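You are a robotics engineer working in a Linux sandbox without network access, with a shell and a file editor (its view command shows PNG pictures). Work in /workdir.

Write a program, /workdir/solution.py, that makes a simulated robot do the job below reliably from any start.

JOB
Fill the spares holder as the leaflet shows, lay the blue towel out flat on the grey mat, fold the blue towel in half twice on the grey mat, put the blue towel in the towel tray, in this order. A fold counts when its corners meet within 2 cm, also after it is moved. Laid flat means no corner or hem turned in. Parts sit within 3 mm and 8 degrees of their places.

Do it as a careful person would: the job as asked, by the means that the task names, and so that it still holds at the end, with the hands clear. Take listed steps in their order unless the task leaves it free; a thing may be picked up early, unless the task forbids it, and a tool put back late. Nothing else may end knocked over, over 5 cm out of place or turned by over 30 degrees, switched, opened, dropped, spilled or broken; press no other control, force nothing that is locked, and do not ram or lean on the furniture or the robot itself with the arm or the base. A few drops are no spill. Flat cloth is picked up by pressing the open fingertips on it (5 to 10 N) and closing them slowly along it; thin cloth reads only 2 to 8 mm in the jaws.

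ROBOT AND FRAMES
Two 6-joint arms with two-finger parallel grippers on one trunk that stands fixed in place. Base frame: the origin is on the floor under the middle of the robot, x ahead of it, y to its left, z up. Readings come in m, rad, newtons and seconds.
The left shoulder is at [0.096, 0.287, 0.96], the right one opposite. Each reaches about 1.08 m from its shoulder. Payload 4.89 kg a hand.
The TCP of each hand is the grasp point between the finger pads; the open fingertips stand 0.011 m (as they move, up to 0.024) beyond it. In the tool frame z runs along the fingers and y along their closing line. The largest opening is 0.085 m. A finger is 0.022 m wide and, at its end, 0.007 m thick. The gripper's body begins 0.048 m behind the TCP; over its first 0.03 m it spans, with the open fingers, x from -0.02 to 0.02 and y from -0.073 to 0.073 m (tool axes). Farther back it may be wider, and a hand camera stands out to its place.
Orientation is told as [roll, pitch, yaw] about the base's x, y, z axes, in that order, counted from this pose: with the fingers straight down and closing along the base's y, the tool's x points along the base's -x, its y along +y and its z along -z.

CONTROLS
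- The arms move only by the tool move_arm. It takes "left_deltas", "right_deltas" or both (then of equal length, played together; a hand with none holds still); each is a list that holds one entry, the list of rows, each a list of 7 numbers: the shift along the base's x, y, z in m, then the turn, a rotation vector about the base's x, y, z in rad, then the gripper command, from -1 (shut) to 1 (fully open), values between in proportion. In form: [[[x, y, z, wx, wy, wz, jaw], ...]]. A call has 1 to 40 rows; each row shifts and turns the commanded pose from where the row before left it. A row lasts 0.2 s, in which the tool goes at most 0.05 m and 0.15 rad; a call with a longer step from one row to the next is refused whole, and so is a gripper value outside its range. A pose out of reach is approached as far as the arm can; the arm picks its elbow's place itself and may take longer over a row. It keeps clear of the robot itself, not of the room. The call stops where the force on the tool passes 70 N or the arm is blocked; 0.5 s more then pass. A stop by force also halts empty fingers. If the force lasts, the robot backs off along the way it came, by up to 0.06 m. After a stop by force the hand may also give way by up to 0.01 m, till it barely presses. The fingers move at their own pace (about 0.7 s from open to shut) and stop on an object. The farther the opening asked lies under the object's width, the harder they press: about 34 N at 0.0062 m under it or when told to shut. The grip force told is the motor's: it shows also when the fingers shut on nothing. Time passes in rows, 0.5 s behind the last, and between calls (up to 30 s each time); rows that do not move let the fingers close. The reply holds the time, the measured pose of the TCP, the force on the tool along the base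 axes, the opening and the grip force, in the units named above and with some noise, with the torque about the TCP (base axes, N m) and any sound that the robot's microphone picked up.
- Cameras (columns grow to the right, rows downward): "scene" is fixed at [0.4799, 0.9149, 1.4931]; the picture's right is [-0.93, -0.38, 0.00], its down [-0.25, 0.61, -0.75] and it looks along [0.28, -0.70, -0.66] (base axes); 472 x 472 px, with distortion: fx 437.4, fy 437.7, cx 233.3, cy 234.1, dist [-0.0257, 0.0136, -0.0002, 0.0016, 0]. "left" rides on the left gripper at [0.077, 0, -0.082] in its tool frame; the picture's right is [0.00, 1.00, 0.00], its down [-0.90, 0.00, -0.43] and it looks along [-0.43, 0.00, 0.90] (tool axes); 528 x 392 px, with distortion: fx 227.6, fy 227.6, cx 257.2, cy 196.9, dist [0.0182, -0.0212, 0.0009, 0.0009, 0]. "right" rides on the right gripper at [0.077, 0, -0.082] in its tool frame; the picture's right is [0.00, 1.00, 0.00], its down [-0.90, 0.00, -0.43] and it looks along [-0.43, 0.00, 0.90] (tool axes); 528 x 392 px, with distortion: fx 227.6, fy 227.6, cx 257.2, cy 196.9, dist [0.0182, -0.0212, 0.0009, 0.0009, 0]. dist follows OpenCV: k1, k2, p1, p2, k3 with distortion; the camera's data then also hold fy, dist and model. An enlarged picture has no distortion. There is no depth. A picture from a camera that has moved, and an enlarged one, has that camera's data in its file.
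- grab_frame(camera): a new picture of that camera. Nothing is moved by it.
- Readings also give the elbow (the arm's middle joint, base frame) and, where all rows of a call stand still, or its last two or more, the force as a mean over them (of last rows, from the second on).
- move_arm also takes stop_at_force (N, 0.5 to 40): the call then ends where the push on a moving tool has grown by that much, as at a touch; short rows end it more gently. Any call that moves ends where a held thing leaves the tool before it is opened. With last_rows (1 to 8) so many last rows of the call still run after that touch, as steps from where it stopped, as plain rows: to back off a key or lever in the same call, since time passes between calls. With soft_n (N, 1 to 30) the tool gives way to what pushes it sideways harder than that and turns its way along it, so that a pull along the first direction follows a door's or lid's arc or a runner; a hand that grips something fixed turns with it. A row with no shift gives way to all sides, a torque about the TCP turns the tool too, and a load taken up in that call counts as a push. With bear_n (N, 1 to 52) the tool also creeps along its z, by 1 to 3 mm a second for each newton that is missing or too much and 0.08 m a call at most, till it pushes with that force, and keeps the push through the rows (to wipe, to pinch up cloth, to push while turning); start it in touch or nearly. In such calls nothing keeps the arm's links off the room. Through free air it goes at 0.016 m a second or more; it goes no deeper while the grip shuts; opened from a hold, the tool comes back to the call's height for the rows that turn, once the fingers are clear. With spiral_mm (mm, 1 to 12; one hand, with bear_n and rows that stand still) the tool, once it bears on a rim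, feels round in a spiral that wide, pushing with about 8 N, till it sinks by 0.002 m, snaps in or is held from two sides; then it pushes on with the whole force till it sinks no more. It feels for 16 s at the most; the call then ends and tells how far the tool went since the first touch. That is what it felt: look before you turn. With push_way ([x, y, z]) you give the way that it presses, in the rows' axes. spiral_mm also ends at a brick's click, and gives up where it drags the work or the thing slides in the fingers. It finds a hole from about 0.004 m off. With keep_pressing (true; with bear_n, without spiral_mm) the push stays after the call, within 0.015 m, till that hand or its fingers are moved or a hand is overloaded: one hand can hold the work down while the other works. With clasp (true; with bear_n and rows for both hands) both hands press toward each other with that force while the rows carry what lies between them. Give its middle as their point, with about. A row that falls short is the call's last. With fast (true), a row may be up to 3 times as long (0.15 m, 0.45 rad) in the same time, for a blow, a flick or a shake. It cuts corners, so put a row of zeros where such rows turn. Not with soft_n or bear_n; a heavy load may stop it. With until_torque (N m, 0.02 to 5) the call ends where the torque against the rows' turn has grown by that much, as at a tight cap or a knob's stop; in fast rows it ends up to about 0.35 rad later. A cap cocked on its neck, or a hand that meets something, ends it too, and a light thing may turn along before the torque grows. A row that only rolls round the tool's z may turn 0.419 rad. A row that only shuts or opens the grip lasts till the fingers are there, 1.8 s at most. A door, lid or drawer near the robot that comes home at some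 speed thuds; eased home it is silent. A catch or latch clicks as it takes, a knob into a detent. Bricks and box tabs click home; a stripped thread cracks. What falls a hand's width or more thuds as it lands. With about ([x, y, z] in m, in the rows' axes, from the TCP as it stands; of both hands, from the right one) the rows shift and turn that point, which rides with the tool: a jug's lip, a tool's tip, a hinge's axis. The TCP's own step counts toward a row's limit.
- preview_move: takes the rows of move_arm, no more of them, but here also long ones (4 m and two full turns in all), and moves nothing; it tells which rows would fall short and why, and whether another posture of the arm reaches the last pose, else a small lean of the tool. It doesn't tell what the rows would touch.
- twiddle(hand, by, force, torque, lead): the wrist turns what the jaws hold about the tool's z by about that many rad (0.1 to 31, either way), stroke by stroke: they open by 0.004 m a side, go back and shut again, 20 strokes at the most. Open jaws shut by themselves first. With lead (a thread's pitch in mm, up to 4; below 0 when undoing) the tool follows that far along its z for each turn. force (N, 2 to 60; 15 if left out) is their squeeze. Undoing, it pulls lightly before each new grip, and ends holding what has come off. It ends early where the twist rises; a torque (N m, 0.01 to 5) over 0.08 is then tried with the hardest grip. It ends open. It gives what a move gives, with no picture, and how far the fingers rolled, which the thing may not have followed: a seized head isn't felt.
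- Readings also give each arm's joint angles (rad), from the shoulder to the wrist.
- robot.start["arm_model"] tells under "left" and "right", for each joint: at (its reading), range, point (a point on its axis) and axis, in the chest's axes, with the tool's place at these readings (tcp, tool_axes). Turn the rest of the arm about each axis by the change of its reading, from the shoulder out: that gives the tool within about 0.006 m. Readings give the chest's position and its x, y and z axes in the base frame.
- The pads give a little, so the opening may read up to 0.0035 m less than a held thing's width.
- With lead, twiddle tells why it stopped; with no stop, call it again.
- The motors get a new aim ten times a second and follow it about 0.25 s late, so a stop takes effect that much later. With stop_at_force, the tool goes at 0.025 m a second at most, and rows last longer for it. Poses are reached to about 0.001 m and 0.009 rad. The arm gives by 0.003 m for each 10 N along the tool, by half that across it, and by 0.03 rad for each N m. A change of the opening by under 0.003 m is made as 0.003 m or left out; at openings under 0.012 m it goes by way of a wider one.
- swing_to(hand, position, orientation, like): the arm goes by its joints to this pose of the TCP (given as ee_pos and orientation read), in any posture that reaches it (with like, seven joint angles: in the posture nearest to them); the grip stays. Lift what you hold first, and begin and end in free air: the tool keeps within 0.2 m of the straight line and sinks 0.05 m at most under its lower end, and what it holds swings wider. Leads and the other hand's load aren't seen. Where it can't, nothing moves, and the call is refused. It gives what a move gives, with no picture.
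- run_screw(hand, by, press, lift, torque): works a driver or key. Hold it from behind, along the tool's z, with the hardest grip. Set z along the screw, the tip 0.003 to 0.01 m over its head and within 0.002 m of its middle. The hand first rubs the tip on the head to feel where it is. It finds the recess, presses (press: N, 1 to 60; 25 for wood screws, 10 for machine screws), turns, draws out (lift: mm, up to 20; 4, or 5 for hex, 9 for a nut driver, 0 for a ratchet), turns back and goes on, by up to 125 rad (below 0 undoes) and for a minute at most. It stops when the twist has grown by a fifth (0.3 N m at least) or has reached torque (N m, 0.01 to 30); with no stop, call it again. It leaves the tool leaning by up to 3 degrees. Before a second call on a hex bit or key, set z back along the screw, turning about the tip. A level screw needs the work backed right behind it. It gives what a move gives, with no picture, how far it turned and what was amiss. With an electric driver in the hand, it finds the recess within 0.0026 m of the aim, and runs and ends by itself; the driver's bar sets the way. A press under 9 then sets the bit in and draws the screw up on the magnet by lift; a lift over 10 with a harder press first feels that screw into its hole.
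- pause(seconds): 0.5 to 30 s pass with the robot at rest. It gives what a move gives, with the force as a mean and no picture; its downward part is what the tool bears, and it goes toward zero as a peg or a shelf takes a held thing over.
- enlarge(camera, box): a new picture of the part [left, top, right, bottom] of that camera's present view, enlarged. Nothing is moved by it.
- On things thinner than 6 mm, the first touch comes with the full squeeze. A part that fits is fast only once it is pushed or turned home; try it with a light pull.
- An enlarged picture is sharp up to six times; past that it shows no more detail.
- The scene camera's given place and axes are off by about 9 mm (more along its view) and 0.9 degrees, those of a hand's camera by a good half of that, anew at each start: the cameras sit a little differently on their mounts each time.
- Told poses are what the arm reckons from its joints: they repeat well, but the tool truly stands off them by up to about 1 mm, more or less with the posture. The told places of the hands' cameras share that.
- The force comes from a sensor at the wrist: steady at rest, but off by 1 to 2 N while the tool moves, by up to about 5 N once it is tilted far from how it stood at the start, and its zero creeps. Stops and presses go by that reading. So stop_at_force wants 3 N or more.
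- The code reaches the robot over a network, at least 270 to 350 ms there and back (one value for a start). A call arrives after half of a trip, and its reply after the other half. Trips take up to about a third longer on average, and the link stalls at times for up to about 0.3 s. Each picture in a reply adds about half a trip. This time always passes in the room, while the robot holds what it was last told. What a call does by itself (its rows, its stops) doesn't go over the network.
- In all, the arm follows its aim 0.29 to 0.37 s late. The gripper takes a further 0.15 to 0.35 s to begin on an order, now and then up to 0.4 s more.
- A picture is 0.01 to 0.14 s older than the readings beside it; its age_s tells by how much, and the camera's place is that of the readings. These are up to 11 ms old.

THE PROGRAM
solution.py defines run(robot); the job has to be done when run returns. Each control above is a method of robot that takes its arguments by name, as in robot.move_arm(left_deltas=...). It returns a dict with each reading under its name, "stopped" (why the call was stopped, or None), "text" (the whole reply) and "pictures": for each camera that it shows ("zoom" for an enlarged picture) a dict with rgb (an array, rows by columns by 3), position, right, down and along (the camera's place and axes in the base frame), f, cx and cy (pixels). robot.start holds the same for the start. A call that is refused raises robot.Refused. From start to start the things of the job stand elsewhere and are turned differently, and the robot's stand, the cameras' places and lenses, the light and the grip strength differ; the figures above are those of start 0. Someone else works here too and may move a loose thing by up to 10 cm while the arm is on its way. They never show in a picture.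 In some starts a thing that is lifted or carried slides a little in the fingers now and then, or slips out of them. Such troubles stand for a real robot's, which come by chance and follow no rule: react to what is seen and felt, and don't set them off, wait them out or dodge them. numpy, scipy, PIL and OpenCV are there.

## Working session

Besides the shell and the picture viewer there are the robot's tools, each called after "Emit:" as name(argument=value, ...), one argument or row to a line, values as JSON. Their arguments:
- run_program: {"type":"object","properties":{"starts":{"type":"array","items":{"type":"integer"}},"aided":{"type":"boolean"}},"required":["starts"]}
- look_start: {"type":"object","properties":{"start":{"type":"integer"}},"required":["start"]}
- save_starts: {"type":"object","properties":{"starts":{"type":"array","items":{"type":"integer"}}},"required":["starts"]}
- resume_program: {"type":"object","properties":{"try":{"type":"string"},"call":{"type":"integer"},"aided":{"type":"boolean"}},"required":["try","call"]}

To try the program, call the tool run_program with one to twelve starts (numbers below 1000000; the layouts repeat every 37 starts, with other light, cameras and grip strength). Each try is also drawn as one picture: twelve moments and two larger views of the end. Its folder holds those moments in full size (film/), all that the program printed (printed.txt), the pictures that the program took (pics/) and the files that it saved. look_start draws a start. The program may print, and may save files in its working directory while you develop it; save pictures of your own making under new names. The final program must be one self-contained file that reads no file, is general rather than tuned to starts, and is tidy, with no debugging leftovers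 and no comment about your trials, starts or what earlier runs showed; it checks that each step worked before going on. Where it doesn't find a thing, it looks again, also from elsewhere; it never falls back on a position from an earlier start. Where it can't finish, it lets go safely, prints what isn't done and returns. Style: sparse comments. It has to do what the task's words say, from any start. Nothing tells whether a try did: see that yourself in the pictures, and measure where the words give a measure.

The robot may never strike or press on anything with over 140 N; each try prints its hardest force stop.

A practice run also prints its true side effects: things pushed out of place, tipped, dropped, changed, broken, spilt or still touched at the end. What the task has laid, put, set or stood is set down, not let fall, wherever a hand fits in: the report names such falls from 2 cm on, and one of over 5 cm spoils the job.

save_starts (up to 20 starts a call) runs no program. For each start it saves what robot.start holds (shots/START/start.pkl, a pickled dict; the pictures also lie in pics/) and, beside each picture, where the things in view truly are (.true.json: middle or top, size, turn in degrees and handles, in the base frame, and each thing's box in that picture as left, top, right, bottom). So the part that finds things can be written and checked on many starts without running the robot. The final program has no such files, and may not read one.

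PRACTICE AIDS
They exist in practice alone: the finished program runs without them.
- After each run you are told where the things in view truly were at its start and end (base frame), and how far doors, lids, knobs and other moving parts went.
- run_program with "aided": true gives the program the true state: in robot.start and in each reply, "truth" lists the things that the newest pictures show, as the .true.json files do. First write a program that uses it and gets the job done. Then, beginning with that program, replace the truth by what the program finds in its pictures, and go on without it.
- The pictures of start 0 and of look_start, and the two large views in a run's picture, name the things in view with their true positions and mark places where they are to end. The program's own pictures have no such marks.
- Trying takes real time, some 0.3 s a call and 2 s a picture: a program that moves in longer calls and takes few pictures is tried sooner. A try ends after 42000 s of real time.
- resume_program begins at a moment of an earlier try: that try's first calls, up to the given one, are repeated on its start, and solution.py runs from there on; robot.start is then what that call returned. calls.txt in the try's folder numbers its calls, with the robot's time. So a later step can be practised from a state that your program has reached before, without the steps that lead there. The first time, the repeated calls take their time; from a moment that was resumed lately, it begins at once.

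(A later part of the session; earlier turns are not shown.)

```bash
cd /workdir && ls && cat src/10_core.py
```

```text
exp
mont.py
pics
runs
sheet.py
shots
show.sh
solution.py
src
start0
view
import cv2
import numpy as np
from scipy import ndimage
from scipy.optimize import least_squares
from scipy.spatial.transform import Rotation

HANDS = ("left", "right")
SIDE = {"left": 1.0, "right": -1.0}
OTHER = {"left": "right", "right": "left"}
TOOL_DOWN = np.diag([-1.0, 1.0, -1.0])
FULL_OPEN = 0.085


class Trouble(Exception):
    """A step did not work out."""


def unit(v):
    v = np.asarray(v, float)
    return v / max(np.linalg.norm(v), 1e-9)


def heading(angle):
    return np.array([np.cos(angle), np.sin(angle)])


def bearing(v):
    return float(np.arctan2(v[1], v[0]))


def across(v):
    return np.array([-v[1], v[0]])


def wrap(angle, period=2 * np.pi):
    return (angle + period / 2) % period - period / 2


def distance(a, b):
    return float(np.linalg.norm(np.subtract(a, b)))


def pose(xy, z, yaw=0.0, lean=(0.0, 0.0)):
    """x, y, z, yaw, and the horizontal way in which the fingers lean (rad)."""
    return np.array([xy[0], xy[1], z, yaw, lean[0], lean[1]], float)


def turn_of(p):
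    return Rotation.from_rotvec([p[5], -p[4], 0]) * Rotation.from_rotvec([0, 0, p[3]])


def axes_of(p):
    return turn_of(p).as_matrix() @ TOOL_DOWN


def tip_length(width):
    """How far the fingertips stand beyond the TCP at this opening."""
    return float(np.interp(width, [0, 0.02, 0.043, 0.065, 0.085], [0.024, 0.0236, 0.0215, 0.0175, 0.011]))


class Arms:
    """Both arms: straight moves through poses, reach, and pictures."""

    def __init__(self, robot):
        self.robot = robot
        self.reading = robot.start
        self.aim = {h: np.zeros(6) for h in HANDS}
        self.opening = {h: min(robot.start[h + "_gripper_width"], FULL_OPEN) for h in HANDS}
        chest = np.array(robot.start["chest position"])
        self.root = {h: chest + robot.start["arm_model"][h]["point"][0] for h in HANDS}
        self.mount = {h: np.zeros(6) for h in HANDS}
        self.sync()

    def measured(self, hand):
        turn = Rotation.from_euler("xyz", self.reading[hand + "_orientation"])
        fingers = turn.apply([0, 0, -1])
        lean = unit(fingers[:2]) * np.arccos(np.clip(-fingers[2], -1, 1))
        yaw = (Rotation.from_rotvec([lean[1], -lean[0], 0]).inv() * turn).as_rotvec()[2]
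        yaw = self.aim[hand][3] + wrap(yaw - self.aim[hand][3])
        return np.array([*self.reading[hand + "_ee_pos"], yaw, *lean])

    def sync(self, hands=HANDS):
        for h in hands:
            self.aim[h] = self.measured(h)

    def width(self, hand):
        return self.reading[hand + "_gripper_width"]

    def force(self, hand):
        return np.array(self.reading[hand + "_ft_force"], float)

    def spare_reach(self, hand, p):
        """Metres by which the arm could still stretch in pose p."""
        fingers = axes_of(p)[:, 2]
        wrist = p[:3] - 0.242 * fingers - self.root[hand]
        offset = np.arcsin(min(1.0, 0.134 / np.hypot(*wrist[:2])))
        out = np.append(heading(bearing(wrist) + SIDE[hand] * offset), 0)
        normal = np.array([-out[1], out[0], 0])
        wrist = wrist - 0.1 * unit(np.cross(fingers, normal))
        return 0.817 - float(np.hypot(wrist @ out, wrist[2]))

    def outward(self, hand, xy):
        return unit(np.asarray(xy)[:2] - self.root[hand][:2])

    def within_reach(self, hand, p, way=None, spare=0.02, most=1.1):
        """Pose p, leaned along way just enough to be reached; None if it can't be."""
        way = self.outward(hand, p) if way is None else way
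        for extra in np.arange(0, most + 1e-6, 0.02):
            q = p.copy()
            q[4:] += way * extra
            if self.spare_reach(hand, q) >= spare:
                return q
        return None

    def rows(self, legs):
        rows = {h: [] for h in HANDS if any(h in leg or h + "_width" in leg for leg in legs)}
        for leg in legs:
            goal = {h: leg.get(h, self.aim[h]) for h in rows}
            count = leg.get("rows", 1)
            for h in rows:
                change = goal[h] - self.aim[h]
                turn = abs(change[3]) + np.hypot(*change[4:])
                count = max(count, np.linalg.norm(change[:3]) / leg.get("step", 0.048), turn / 0.145)
            count = int(np.ceil(count - 1e-6))
            for h in rows:
                poses = np.linspace(self.aim[h], goal[h], count + 1)
                width = leg.get(h + "_width", self.opening[h])
                widths = np.linspace(self.opening[h] if leg.get("gently") else width, width, count + 1)
                for a, b, w in zip(poses, poses[1:], widths[1:]):
                    turn = (turn_of(b) * turn_of(a).inv()).as_rotvec()
                    jaw = np.clip(2 * w / FULL_OPEN - 1, -1, 1)
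                    rows[h].append([float(v) for v in (*(b - a)[:3], *turn, jaw)])
                self.aim[h], self.opening[h] = np.array(goal[h], float), width
        return rows

    def move(self, *legs, **options):
        """Each leg is a dict of goal poses and widths. Returns why it stopped, or None."""
        rows = self.rows(legs)
        count = len(next(iter(rows.values())))
        for first in range(0, count, 40):
            deltas = {h + "_deltas": [r[first:first + 40]] for h, r in rows.items()}
            try:
                self.reading = self.robot.move_arm(**deltas, **options)
                stopped = self.reading["stopped"]
            except self.robot.Refused as refusal:
                stopped = f"refused: {refusal}"
            if not stopped and "approached as far as" in self.reading["text"]:
                stopped = "out of reach"
            if stopped:
                self.sync(rows)
                return stopped
        for h in rows:
            free = np.linalg.norm(self.force(h)) < 3.5
            if "bear_n" in options or (free and distance(self.measured(h)[:3], self.aim[h][:3]) > 0.002):
                self.sync([h])
        return None

    def look(self, camera, box=None):
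        if box is None:
            picture = self.robot.grab_frame(camera=camera)["pictures"][camera]
        else:
            picture = self.robot.enlarge(camera=camera, box=[int(v) for v in box])["pictures"]["zoom"]
        return View(picture, self.mount.get(camera))


class View:
    """A picture with its camera; mount is the camera's error in its own axes (shift, turn)."""

    def __init__(self, picture, mount=None):
        self.rgb = np.asarray(picture["rgb"], np.uint8)
        self.told_place = np.array(picture["position"], float)
        told = np.array([picture[k] for k in ("right", "down", "along")], float).T
        self.told_axes = Rotation.from_matrix(told).as_matrix()
        f = picture["f"]
        self.matrix = np.array([[f, 0, picture["cx"]], [0, picture.get("fy", f), picture["cy"]], [0, 0, 1]])
        self.dist = np.array(picture.get("dist", np.zeros(5)), float)
        self.set_mount(np.zeros(6) if mount is None else mount)

    def set_mount(self, mount):
        self.place = self.told_place + self.told_axes @ mount[:3]
        self.axes = self.told_axes @ Rotation.from_rotvec(mount[3:]).as_matrix()

    def project(self, points):
        local = (np.asarray(points, float) - self.place) @ self.axes
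        depth = np.maximum(local[..., 2], 1e-3)
        x, y = local[..., 0] / depth, local[..., 1] / depth
        k1, k2, p1, p2, _ = self.dist
        r2 = np.minimum(x * x + y * y, 2.6)
        gain = 1 + k1 * r2 + k2 * r2 * r2
        u = x * gain + 2 * p1 * x * y + p2 * (r2 + 2 * x * x)
        v = y * gain + 2 * p2 * x * y + p1 * (r2 + 2 * y * y)
        return np.stack([u, v], -1) * self.matrix[[0, 1], [0, 1]] + self.matrix[:2, 2]

    def rays(self, pixels):
        pixels = np.asarray(pixels, float)
        flat = cv2.undistortPoints(pixels.reshape(-1, 1, 2), self.matrix, self.dist).reshape(-1, 2)
        return (np.c_[flat, np.ones(len(flat))] @ self.axes.T).reshape(*pixels.shape[:-1], 3)

    def on_level(self, pixels, z):
        rays = self.rays(pixels)
        return (self.place + rays * ((z - self.place[2]) / rays[..., 2:]))[..., :2]

    def plan(self, grid, z, image=None):
        """The picture as seen from straight above at height z."""
        pixels = self.project(grid.points(z)).astype(np.float32)
        return cv2.remap(self.rgb if image is None else image, pixels, None, cv2.INTER_LINEAR)


class Grid:
    """A map of the table: rows run toward the robot, columns to its right."""

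    def __init__(self, middle, half, cell):
        self.cell = cell
        self.origin = np.asarray(middle, float)[:2] + half
        self.shape = tuple(int(n) for n in np.round(2 * np.broadcast_to(half, 2) / cell) + 1)

    def points(self, z):
        rows, columns = np.indices(self.shape)
        xy = self.place(np.stack([columns, rows], -1))
        return np.dstack([xy, np.full(self.shape, z)])

    def place(self, pixels):
        return self.origin - np.asarray(pixels, float)[..., ::-1] * self.cell

    def pixel(self, xy):
        return ((self.origin - np.asarray(xy, float)[..., :2]) / self.cell)[..., ::-1]
```

```bash
cd /workdir && cat src/40_cloth.py && cat src/dev.py && cat exp/e8.py && cat exp/common.py && cat show.sh sheet.py
```

```text
TOWEL = 0.30
MAT = 0.39
HELD = 0.0011


def raised(p, dz):
    return p + np.array([0, 0, dz, 0, 0, 0])


def blueness(rgb):
    f = cv2.GaussianBlur(rgb.astype(np.float32), (0, 0), 0.7)
    return (f[..., 2] - 0.5 * (f[..., 0] + f[..., 1])) / (f.mean(-1) + 12)


class Shape:
    """The towel's outline on the table."""

    def __init__(self, image, grid):
        self.image, self.grid = image, grid
        blue = blueness(image)
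        strong = cv2.morphologyEx((blue > 0.3).astype(np.uint8), cv2.MORPH_OPEN, np.ones((5, 5)))
        labels, count = ndimage.label(strong)
        if not count:
            raise Trouble("no towel in view")
        core = labels == 1 + np.argmax(np.bincount(labels.ravel())[1:])
        rim = ndimage.binary_dilation(core, iterations=6)
        around = ndimage.binary_dilation(rim, iterations=6) & ~rim
        level = 0.55 * np.median(blue[around]) + 0.45 * np.median(blue[core])
        mask = ((blue > level) & rim | core).astype(np.uint8)
        contour = max(cv2.findContours(mask, cv2.RETR_EXTERNAL, cv2.CHAIN_APPROX_NONE)[0], key=cv2.contourArea)
        self.mask = cv2.drawContours(np.zeros_like(mask), [contour], -1, 1, -1)
        self.outline = grid.place(contour[:, 0])
        self.share = self.mask.sum() * grid.cell ** 2 / TOWEL ** 2
        self.middle = grid.place(np.array(ndimage.center_of_mass(self.mask))[::-1])

    def tip(self, way, near=None, within=0.04):
        points = self.outline
        if near is not None:
            points = points[np.linalg.norm(points - near, axis=1) < within]
        return points[np.argmax(points @ way)] if len(points) else None

    def inward(self, point, radius=0.045):
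        cells = self.grid.place(np.argwhere(self.mask)[:, ::-1])
        return unit(cells[np.linalg.norm(cells - point, axis=1) < radius].mean(0) - point)

    def hems(self):
        """Straight stretches of the outline, each as (start, end), the cloth lying on its left."""
        points = self.outline
        if cv2.contourArea(points.astype(np.float32), True) < 0:
            points = points[::-1]
        nodes = cv2.approxPolyDP(points.astype(np.float32), 0.007, True)[:, 0].astype(float)
        return list(zip(nodes, np.roll(nodes, -1, 0)))

    def corners(self):
        """Square corners with straight sides: (place, way inward)."""
        found = []
        hems = self.hems()
        for (a, b), (_, c) in zip(hems, hems[1:] + hems[:1]):
            bend = wrap(bearing(c - b) - bearing(b - a))
            if abs(bend - np.pi / 2) < 0.4 and min(distance(a, b), distance(b, c)) > 0.035:
                way = unit(unit(a - b) + unit(c - b))
                found.append((self.tip(-way, b, 0.02), way))
        return found

    def quad(self):
        """The outline's tips toward the corners of the rectangle round it, anticlockwise."""
        box = cv2.boxPoints(cv2.minAreaRect(self.outline.astype(np.float32) * 1000)) / 1000
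        box = box[np.argsort([bearing(b - box.mean(0)) for b in box])]
        ways = [unit(unit(box[k] - box[k - 1]) + unit(box[k] - box[(k + 1) % 4])) for k in range(4)]
        return np.array([self.tip(way) for way in ways])

    def is_flat(self):
        quad = self.quad()
        sides = np.linalg.norm(quad - np.roll(quad, 1, 0), axis=1)
        diagonals = np.linalg.norm(quad[:2] - quad[2:], axis=1)
        return self.share > 0.94 and sides.min() > TOWEL - 0.016 and diagonals.min() > TOWEL * 2 ** 0.5 - 0.018


class TowelWork:
    def __init__(self, arms, table_z, mat):
        self.arms, self.table_z, self.mat = arms, table_z, np.asarray(mat, float)
        self.mat_z = table_z + 0.004
        self.grid = Grid(self.mat + [0, -0.17], np.array([0.27, 0.5]), 0.001)
        self.into = {}

    def note(self, *a):
        pass

    def floor(self, xy):
        return self.mat_z if np.abs(xy[:2] - self.mat).max() < MAT / 2 + 0.012 else self.table_z

    def reach(self, hand, xy, z, yaw=None, lean=(0, 0)):
        yaw = self.arms.aim[hand][3] if yaw is None else yaw
        goal = self.arms.within_reach(hand, pose(xy, z, yaw, lean))
        if goal is None:
            raise Trouble(f"the {hand} hand can't reach {np.round(xy, 2)}")
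        return goal

    def aside(self, hand):
        return pose(self.mat * [0, 1] + [0.58, SIDE[hand] * 0.36], self.table_z + 0.3)

    def survey(self, hand, y=0.0):
        """Look at the towel from above with an empty hand."""
        arms, other = self.arms, OTHER[hand]
        above = self.reach(hand, self.mat + [-0.13, y], self.table_z + 0.34, 0, (0.15, 0))
        leg = {hand: above, hand + "_width": FULL_OPEN}
        if other not in self.into:
            leg[other] = self.aside(other)
        arms.move(leg)
        shape = Shape(arms.look(hand).plan(self.grid, self.mat_z + 0.002), self.grid)
        self.note("survey", shape)
        return shape

    def touching(self, hand, xy, yaw, width, lean=0.0):
        """The pose in which both fingertips stand at xy, leaning as little as the reach allows."""
        way = heading(yaw) * np.sign(heading(yaw) @ self.arms.outward(hand, xy))
        for angle in np.arange(lean, 0.9, 0.02):
            p = pose(xy, 0, yaw, way * angle)
            tips = np.array([*xy, self.floor(xy) + 0.002 + 0.011 * np.sin(abs(angle))])
            p[:3] = tips - axes_of(p)[:, 2] * tip_length(width)
            if self.arms.spare_reach(hand, raised(p, 0.02)) > 0.018:
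                return p
        return None

    def pinch(self, hand, xy, into, width):
        """Press the open fingertips on the cloth and close them across the way `into`."""
        arms = self.arms
        yaw = wrap(bearing(into), np.pi)
        radial = bearing(arms.outward(hand, xy))
        for turn in (0, 0.3, 0.6, 0.9, 1.6):
            spot = self.touching(hand, xy, yaw + np.clip(wrap(radial - yaw, np.pi), -turn, turn), width)
            if spot is not None and (np.hypot(*spot[4:]) < 0.55 or turn > 1):
                break
        else:
            raise Trouble(f"the {hand} hand can't reach the towel")
        above = arms.within_reach(hand, raised(spot, 0.07), spare=0.01)
        arms.move({hand: above, hand + "_width": width}, {hand: raised(spot, 0.005)})
        steps = [{hand + "_width": w} for w in ((width + 0.013) / 2, 0.013, 0)]
        arms.move({hand: arms.aim[hand], "rows": 3}, *steps, bear_n=6)
        arms.move({hand: raised(arms.aim[hand], 0.025), "step": 0.0125})
        self.note("pinch", hand, xy, into, width, spot)
        if arms.width(hand) < HELD:
            arms.move({hand: raised(arms.aim[hand], 0.04), hand + "_width": width})
            return False
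        self.into[hand] = wrap(bearing(into) - spot[3])
        return True

    def pinch_tip(self, hand, tip, into):
        for inset, width in ((0.025, 0.045), (0.035, 0.06), (0.05, 0.075)):
            if self.pinch(hand, tip + inset * into, into, width):
                return
        raise Trouble("the towel's tip would not be pinched")

    def pinch_hem(self, hand, corner, along, into):
        for shift, inset, width in ((0.027, 0.011, 0.04), (0.033, 0.016, 0.052), (0.04, 0.022, 0.065)):
            if self.pinch(hand, corner + shift * along + inset * into, into, width):
                return shift + width / 2
        raise Trouble("the towel's corner would not be pinched")

    def yaw_for(self, hand, way):
        """The yaw at which the held cloth leaves the fingers toward this bearing."""
        middle = -SIDE[hand] * 0.3
        return middle + wrap(way - self.into[hand] - middle)

    def carry(self, *legs):
        stopped = self.arms.move(*legs)
        lost = [h for h in self.into if self.arms.width(h) < HELD]
        for h in lost:
            del self.into[h]
        if lost or stopped:
            raise Trouble(f"the towel slipped from the {lost[0]} hand" if lost else stopped)

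    def let_go(self, *hands):
        arms = self.arms
        arms.move({h + "_width": 0.035 for h in hands},
                  {h: arms.within_reach(h, raised(arms.aim[h], 0.09), spare=0.01) for h in hands})
        for h in hands:
            self.into.pop(h, None)

    def trail(self):
        """Let the towel hang from the right hand and draw it out along the table."""
        x, top = self.mat[0] - 0.08, self.table_z + 0.455
        yaw = self.yaw_for("right", np.pi / 2)
        here = self.arms.aim["right"][:2]
        high = self.reach("right", (x, self.mat[1] + 0.06), top, yaw)
        self.carry({"right": self.reach("right", ((here[0] + x) / 2, here[1]), self.table_z + 0.3)},
                   {"right": self.reach("right", (x, self.mat[1] - 0.1), top, yaw)},
                   {"right": high, "step": 0.035}, {"right": high, "rows": 4},
                   {"right": self.reach("right", (x, self.mat[1] - 0.16), self.table_z + 0.27, yaw), "step": 0.04},
                   {"right": self.reach("right", (x, self.mat[1] - 0.36), self.table_z + 0.07, yaw), "step": 0.04},
                   {"right": self.reach("right", (x, self.mat[1] - 0.40), self.table_z + 0.034, yaw), "step": 0.03})

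    def pair(self, x, z, span, yaws, y=0.0):
        return {h: self.reach(h, (x, self.mat[1] + y + SIDE[h] * span / 2), z, yaws[h]) for h in HANDS}

    def stretch(self, x, z, span, most, yaws, y):
        """Draw the hands apart until the cloth between them is just taut."""
        arms = self.arms
        slack = arms.force("right")[1] - arms.force("left")[1]
        while span < most:
            span += 0.014
            self.carry({**self.pair(x, z, span, yaws, y), "rows": 1}, {**self.pair(x, z, span, yaws, y), "rows": 2})
            pull = (arms.force("right")[1] - arms.force("left")[1] - slack) / 2
            if pull > 1.3:
                return span - (pull - 1.0) / 350
        return span

    def spread(self, span, most, drop, yaws, toward, y=0.0):
        """Hang the towel between both hands and draw it out flat, ending near (-1) or far (1)."""
        arms = self.arms
        end = self.mat[0] + (0.115 if toward > 0 else -0.16)
        start = end - toward * min(drop + 0.03, 0.31)
        top = self.mat_z + drop + 0.045
        now = min(span, distance(arms.aim["left"][:2], arms.aim["right"][:2]))
        x = self.mat[0] - 0.04
        self.carry({h: self.reach(h, arms.aim[h][:2], self.mat_z + 0.13) for h in HANDS},
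                   self.pair(x, top, now, yaws, y), self.pair(x, top, span, yaws, y))
        span = self.stretch(x, top, span, most, yaws, y)
        self.note("span", span)
        hang = self.pair(start, top, span, yaws, y)
        self.carry({**hang, "step": 0.035}, {**hang, "rows": 3},
                   {**self.pair(start + toward * 0.03, top - 0.035, span, yaws, y), "step": 0.03},
                   {**self.pair(end - toward * 0.04, self.mat_z + 0.06, span, yaws, y), "step": 0.035},
                   {**self.pair(end, self.mat_z + 0.032, span, yaws, y), "step": 0.02})

    def open_out(self, shape):
        """From a heap to nearly flat: find a corner, then the diagonal, then take the top layer's corner."""
        arms = self.arms
        corners = shape.corners()
        tip = shape.outline[np.argmax(np.linalg.norm(shape.outline - shape.middle, axis=1))]
        if corners:
            tip = max(corners, key=lambda c: distance(c[0], shape.middle))[0]
        for _ in range(3):
            arms.move({"left": self.aside("left")})
            self.pinch_tip("right", tip, shape.inward(tip))
            self.trail()
            shape = self.survey("left", 0.0)
            held = arms.aim["right"][:2]
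            tip = shape.outline[np.argmax(np.linalg.norm(shape.outline - held, axis=1))]
            length = distance(tip, held)
            self.note("length", length)
            if length > 0.345:
                break
            self.let_go("right")
        else:
            raise Trouble("no corner of the towel was found")
        self.pinch_tip("left", tip, shape.inward(tip))
        yaws = {h: self.yaw_for(h, -SIDE[h] * np.pi / 2) for h in HANDS}
        self.spread(length - 0.045, 0.40, 0.215, yaws, -1, -0.02)
        self.let_go("left")
        shape = self.survey("left", 0.05)
        apex = shape.tip(np.array([1.0, 0]))
        band = shape.outline[shape.outline[:, 0] > apex[0] - 0.03]
        apex = np.array([apex[0], (band[:, 1].min() + band[:, 1].max()) / 2])
        self.pinch_tip("left", apex - [np.ptp(band[:, 1]) / 2 - 0.03, 0], np.array([-1.0, 0]))
        yaws = {"left": self.yaw_for("left", -0.75 * np.pi), "right": yaws["right"]}
        self.spread(0.2, 0.3, 0.3, yaws, 1)
        self.let_go(*HANDS)

    def best_hem(self, shape):
        """Two clean corners of one hem, as seen by the left and the right hand, and the way inward."""
        best, corners = None, shape.corners()
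        for k, (a, way_a) in enumerate(corners):
            for b, way_b in corners[:k]:
                along = unit(b - a)
                into = across(along) * np.sign(across(along) @ (shape.middle - a))
                skew = max(abs(wrap(bearing(way_a) - bearing(into + along))), abs(wrap(bearing(way_b) - bearing(into - along))))
                score = distance(a, b) - 0.05 * skew + 0.02 * abs(into[0])
                if TOWEL - 0.06 < distance(a, b) < TOWEL + 0.02 and skew < 0.5 and (best is None or score > best[0]):
                    best = (score, *((a, b) if a[1] > b[1] else (b, a)), into)
        return best and best[1:]

    def lay_by_hem(self, left, right, into):
        along = unit(left - right)
        self.arms.move({h: self.reach(h, self.mat + [-0.05, SIDE[h] * 0.2], self.mat_z + 0.2, 0) for h in HANDS})
        used = self.pinch_hem("left", left, -along, into) + self.pinch_hem("right", right, along, into)
        toward = -np.sign(across(along) @ into) * -1
        yaws = {h: self.yaw_for(h, np.pi if toward > 0 else 0.0) for h in HANDS}
        self.spread(TOWEL - used - 0.005, TOWEL, 0.295, yaws, toward)
        self.let_go(*HANDS)

    def set_down(self):
        """Whatever is still held is drawn out on the mat and let go."""
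        arms = self.arms
        for h in list(self.into):
            if arms.width(h) < HELD:
                del self.into[h]
        held = list(self.into)
        for h in HANDS:
            if h not in held:
                arms.move({h: self.reach(h, arms.aim[h][:2], max(arms.aim[h][2], self.mat_z + 0.15))}, {h: self.aside(h)})
        if held:
            y = {h: self.mat[1] + (SIDE[h] * 0.1 if len(held) == 2 else -0.02) for h in held}
            arms.move({h: self.reach(h, (self.mat[0] + 0.03, y[h]), max(arms.aim[h][2], self.mat_z + 0.08)) for h in held},
                      {h: self.reach(h, (self.mat[0] - 0.14, y[h]), self.mat_z + 0.035) for h in held})
            self.let_go(*held)

    def lay_flat(self, rounds=10):
        for _ in range(rounds):
            try:
                shape = self.survey("right", -0.1)
                if shape.is_flat():
                    return shape
                hem = self.best_hem(shape) if shape.share > 0.55 else None
                if hem:
                    self.lay_by_hem(*hem)
                else:
                    self.open_out(shape)
            except Trouble as trouble:
                print("towel:", trouble)
                self.set_down()
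        raise Trouble("the towel is not laid flat")


import time, pickle, json
class Spy:
    def __init__(s, robot):
        s._r = robot; s.start = robot.start; s.Refused = robot.Refused; s.n = 0; s.t0 = time.time()
        s.f = open('log.txt', 'w'); s.truth = robot.start.get('truth', [])
    def log(s, *a):
        print(*a, file=s.f); s.f.flush()
    def thing(s, name):
        for t in s.truth:
            if t['name'] == name: return t
    def __getattr__(s, name):
        fn = getattr(s._r, name)
        def call(**kw):
            s.n += 1
            try: r = fn(**kw)
            except s.Refused as e:
                s.log(s.n, name, 'REFUSED', e); raise
            s.truth = r.get('truth', s.truth)
            msg = f"{s.n} {name} wall {time.time()-s.t0:.0f}"
            if 't' in r:
                msg += f" t {r['t']}"
                for h in ('left', 'right'):
                    if h + '_deltas' in kw or name == 'pause':
                        msg += f" | {h[0]} {r[h+'_ee_pos']} F {r[h+'_ft_force']} w {r[h+'_gripper_width']}"
                msg += ' ' + str({k: v for k, v in kw.items() if 'deltas' not in k} or '')
                extra = [l for l in r['text'].split('\n') if not l.startswith(('t:', 'left_', 'right_', 'chest', 'left joints', 'right joints'))]
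                if r['stopped']: msg += ' STOP ' + r['stopped'][:200]
                elif extra: msg += ' TEXT ' + ' / '.join(extra)[:200]
            t = s.thing('blue towel')
            if t and 'truth' in r and r.get('pictures'): msg += f" towel {t['own_corners']} open {t['lies_open']} top {t['top_z']}"
            s.log(msg)
            for cam, p in r.get('pictures', {}).items():
                pickle.dump(dict(p, truth=r.get('truth')), open(f'p{s.n:03d}_{kw.get("camera")}_{cam}.pkl', 'wb'))
            return r
        return call
def dump(name, img, marks=(), grid=None):
    img = np.ascontiguousarray(img).copy()
    if img.ndim == 2: img = np.dstack([img.astype(np.uint8) * 255] * 3)
    for k, m in enumerate(marks):
        c = tuple(int(v) for v in (grid.pixel(m) if grid else m))
        cv2.circle(img, c, 4, (255, 0, 0), 1); cv2.putText(img, str(k), (c[0] + 5, c[1]), 0, 0.45, (255, 255, 0))
    cv2.imwrite(f'd_{name}.png', img[..., ::-1])
def dev_note(self, kind, *a):
    r = self.arms.robot
    t = r.thing('blue towel')
    if kind == 'survey':
        s = a[0]; q = s.quad(); img = s.image.copy()
        cv2.polylines(img, [np.int32([s.grid.pixel(h[0]) for h in s.hems()])], True, (0, 255, 0), 1)
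        for c, w in s.corners(): cv2.line(img, tuple(np.int32(s.grid.pixel(c))), tuple(np.int32(s.grid.pixel(c + 0.03 * w))), (255, 255, 255), 1)
        c0 = int(np.clip(s.grid.pixel(s.middle)[0] - 270, 0, img.shape[1] - 540))
        for k, m in enumerate(t['own_corners'] if t else []):
            c = tuple(np.int32(s.grid.pixel(m))); cv2.circle(img, c, 4, (255, 0, 0), 1); cv2.putText(img, str(k), (c[0] + 5, c[1]), 0, 0.5, (255, 255, 0))
        dump(f'{r.n:03d}', img[:, c0:c0 + 540])
        r.log(f'# survey {r.n} share {s.share:.3f} truth {t and t["lies_open"]} sides', np.round(np.linalg.norm(q - np.roll(q, 1, 0), axis=1), 3), 'diag', np.round(np.linalg.norm(q[:2] - q[2:], axis=1), 3), 'flat', s.is_flat())
    elif kind == 'pinch':
        r.log(f'# pinch {r.n}', a[0], np.round(a[1], 3), 'into', round(bearing(a[2]), 2), 'w', a[3], 'lean', round(float(np.hypot(*a[4][4:])), 2), '->', self.arms.width(a[0]))
    else:
        r.log('#', kind, r.n, *[np.round(v, 4) if isinstance(v, (float, np.ndarray)) else v for v in a])
TowelWork.note = dev_note
def run(robot):
    robot = Spy(robot); A = Arms(robot)
    w = TowelWork(A, 0.74, robot.thing('grey mat')['top'][:2])
    try: w.lay_flat(4)
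    except Trouble as e: print(e)
TZ = 0.744
def blue(rgb):
    f = cv2.GaussianBlur(rgb.astype(np.float32), (0, 0), 0.8)
    return (f[..., 2] - 0.5 * (f[..., 0] + f[..., 1])) / (f.sum(-1) / 3 + 12) > 0.2
class X:
    def __init__(s, robot, mat):
        s.robot = Spy(robot)
        st = dict(robot.start)
        if 'chest position' not in st:
            st.update(robot.pause(seconds=0.5))
        st.setdefault('arm_model', {'left': {'point': [[0.06, 0.42, 0]]}, 'right': {'point': [[0.06, -0.42, 0]]}})
        s.robot.start = st
        s.A = Arms(s.robot); s.mat = np.array(mat); s.log = s.robot.log
        s.park = {'left': pose((0.6, mat[1] + 0.35), 1.0), 'right': pose((0.6, mat[1] - 0.35), 1.0)}
        s.G = Grid(s.mat + [0, -0.02], np.array([0.23, 0.25]), 0.001)
    def corners(s): return np.array(s.robot.thing('blue towel')['own_corners'])
    def see(s, name, h='left'):
        A = s.A
        A.move({h: pose((s.mat[0] - 0.12, s.mat[1] + SIDE[h] * 0.05), 1.08, 0, (0.15, 0)), OTHER[h]: s.park[OTHER[h]], 'left_width': 0.085, 'right_width': 0.085})
        v = A.look(h); img = v.plan(s.G, TZ + 0.002)
        dump(name, img, s.corners(), s.G)
        return s.corners()
    def spot(s, h, xy, yaw, w, z=TZ, lean=0):
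        yaw = wrap(yaw, np.pi); way = heading(yaw)
        way = way * np.sign(way @ s.A.outward(h, xy))
        for extra in np.arange(0, 1, 0.02):
            p = pose(xy, 0, yaw, way * (lean + extra)); a = abs(lean + extra)
            f = axes_of(p)[:, 2]
            p[:3] = np.array([*xy, z + 0.011 * np.sin(a)]) - f * tip_length(w)
            if s.A.spare_reach(h, p) > 0.02: return p
    def pinch(s, spots, w=0.04, force=6, n=2, rise=0.05):
        A = s.A
        dz = lambda v: np.array([0, 0, v, 0, 0, 0])
        A.move({**{h: A.within_reach(h, p + dz(rise), spare=0.008) for h, p in spots.items()}, **{h + '_width': w for h in spots}}, {h: p + dz(0.006) for h, p in spots.items()}, {**{h: p + dz(0.006) for h, p in spots.items()}, 'rows': 2})
        zero = {h: A.force(h)[2] for h in spots}
        at = {h: p + dz(0.0022 - 0.0003 * force) for h, p in spots.items()}
        for k in range(2):
            A.move({**at, 'rows': 2}, {**at, 'rows': 1})
            err = {h: force - (A.force(h)[2] - zero[h]) for h in spots}
            for h in spots: at[h] = at[h] - dz(np.clip(0.00035 * err[h], -0.003, 0.002))
            if all(abs(e) < 0.5 * force for e in err.values()): break
        ws = list(np.linspace(w, 0.013, n + 1)[1:]) + [0]
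        A.move(*[{**{h: at[h] + dz(tip_length(v) - tip_length(w) + 0.0001 * (k % 2)) for h in spots}, **{h + '_width': v for h in spots}} for k, v in enumerate(ws)])
    def zoom_at(s, cam, v, point, half):
        u = v.project(np.asarray(point)[None])[0]
        l, t = np.clip(u[0] - half, 0, 527 - 2 * half), np.clip(u[1] - half * .75, 0, 391 - 1.5 * half)
        return s.A.look(cam, [l, t, l + 2 * half, t + 1.5 * half])
    def both(s, x, z, span, yaw=(0, 0), y=None):
        y = s.mat[1] if y is None else y
        return {h: s.A.within_reach(h, pose((x, y + SIDE[h] * span / 2), z, a)) for h, a in zip(HANDS, yaw)}
    def stretch(s, x, z, span, yaw):
        A = s.A
        while span < 0.30:
            A.move(s.both(x, z, span, yaw), {**s.both(x, z, span, yaw), 'rows': 2})
            t = (A.force('right')[1] - A.force('left')[1]) / 2
            if t > 1.8: return span - (t - 1.8) / 300
            span += 0.012
        return span
#!/bin/bash
R=$(ls -dt runs/* | head -1); echo $R; sed -E 's/move_arm//; s/grab_frame/pic/; s/wall [0-9]+ //; s/, /,/g' $R/log.txt | cut -c1-${3:-170}; tail -5 $R/printed.txt; python3 mont.py view/a.png ${1:-4} ${2:-0.8} $(ls $R/pics/*.png | grep -v /000 | tail -n +${4:-2}) $R/d_*.png; date
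import sys,glob,os,numpy as np
from PIL import Image
from mont import montage
def latest(): return sorted(glob.glob('runs/*'),key=os.path.getmtime)[-1]
if __name__=='__main__':
    run=sys.argv[1]; run=latest() if run=='-' else glob.glob('runs/'+run+'*')[0]
    cols=int(sys.argv[2]); sc=float(sys.argv[3])
    fs=sorted(glob.glob(run+'/pics/*.png'))
    fs=[f for f in fs if not os.path.basename(f).startswith('000')]
    if len(sys.argv)>4:
        lo,hi=int(sys.argv[4]),int(sys.argv[5]); fs=[f for f in fs if lo<=int(os.path.basename(f).split('_')[0])<=hi]
    if len(sys.argv)>6: fs=[f for f in fs if sys.argv[6] in f]
    ims=[np.array(Image.open(f).convert('RGB').rotate(0 if 'scene' in f else 180)) for f in fs]
    montage(ims,'view/a.png',cols,sc,[os.path.basename(f) for f in fs]); print(run,len(fs))
```

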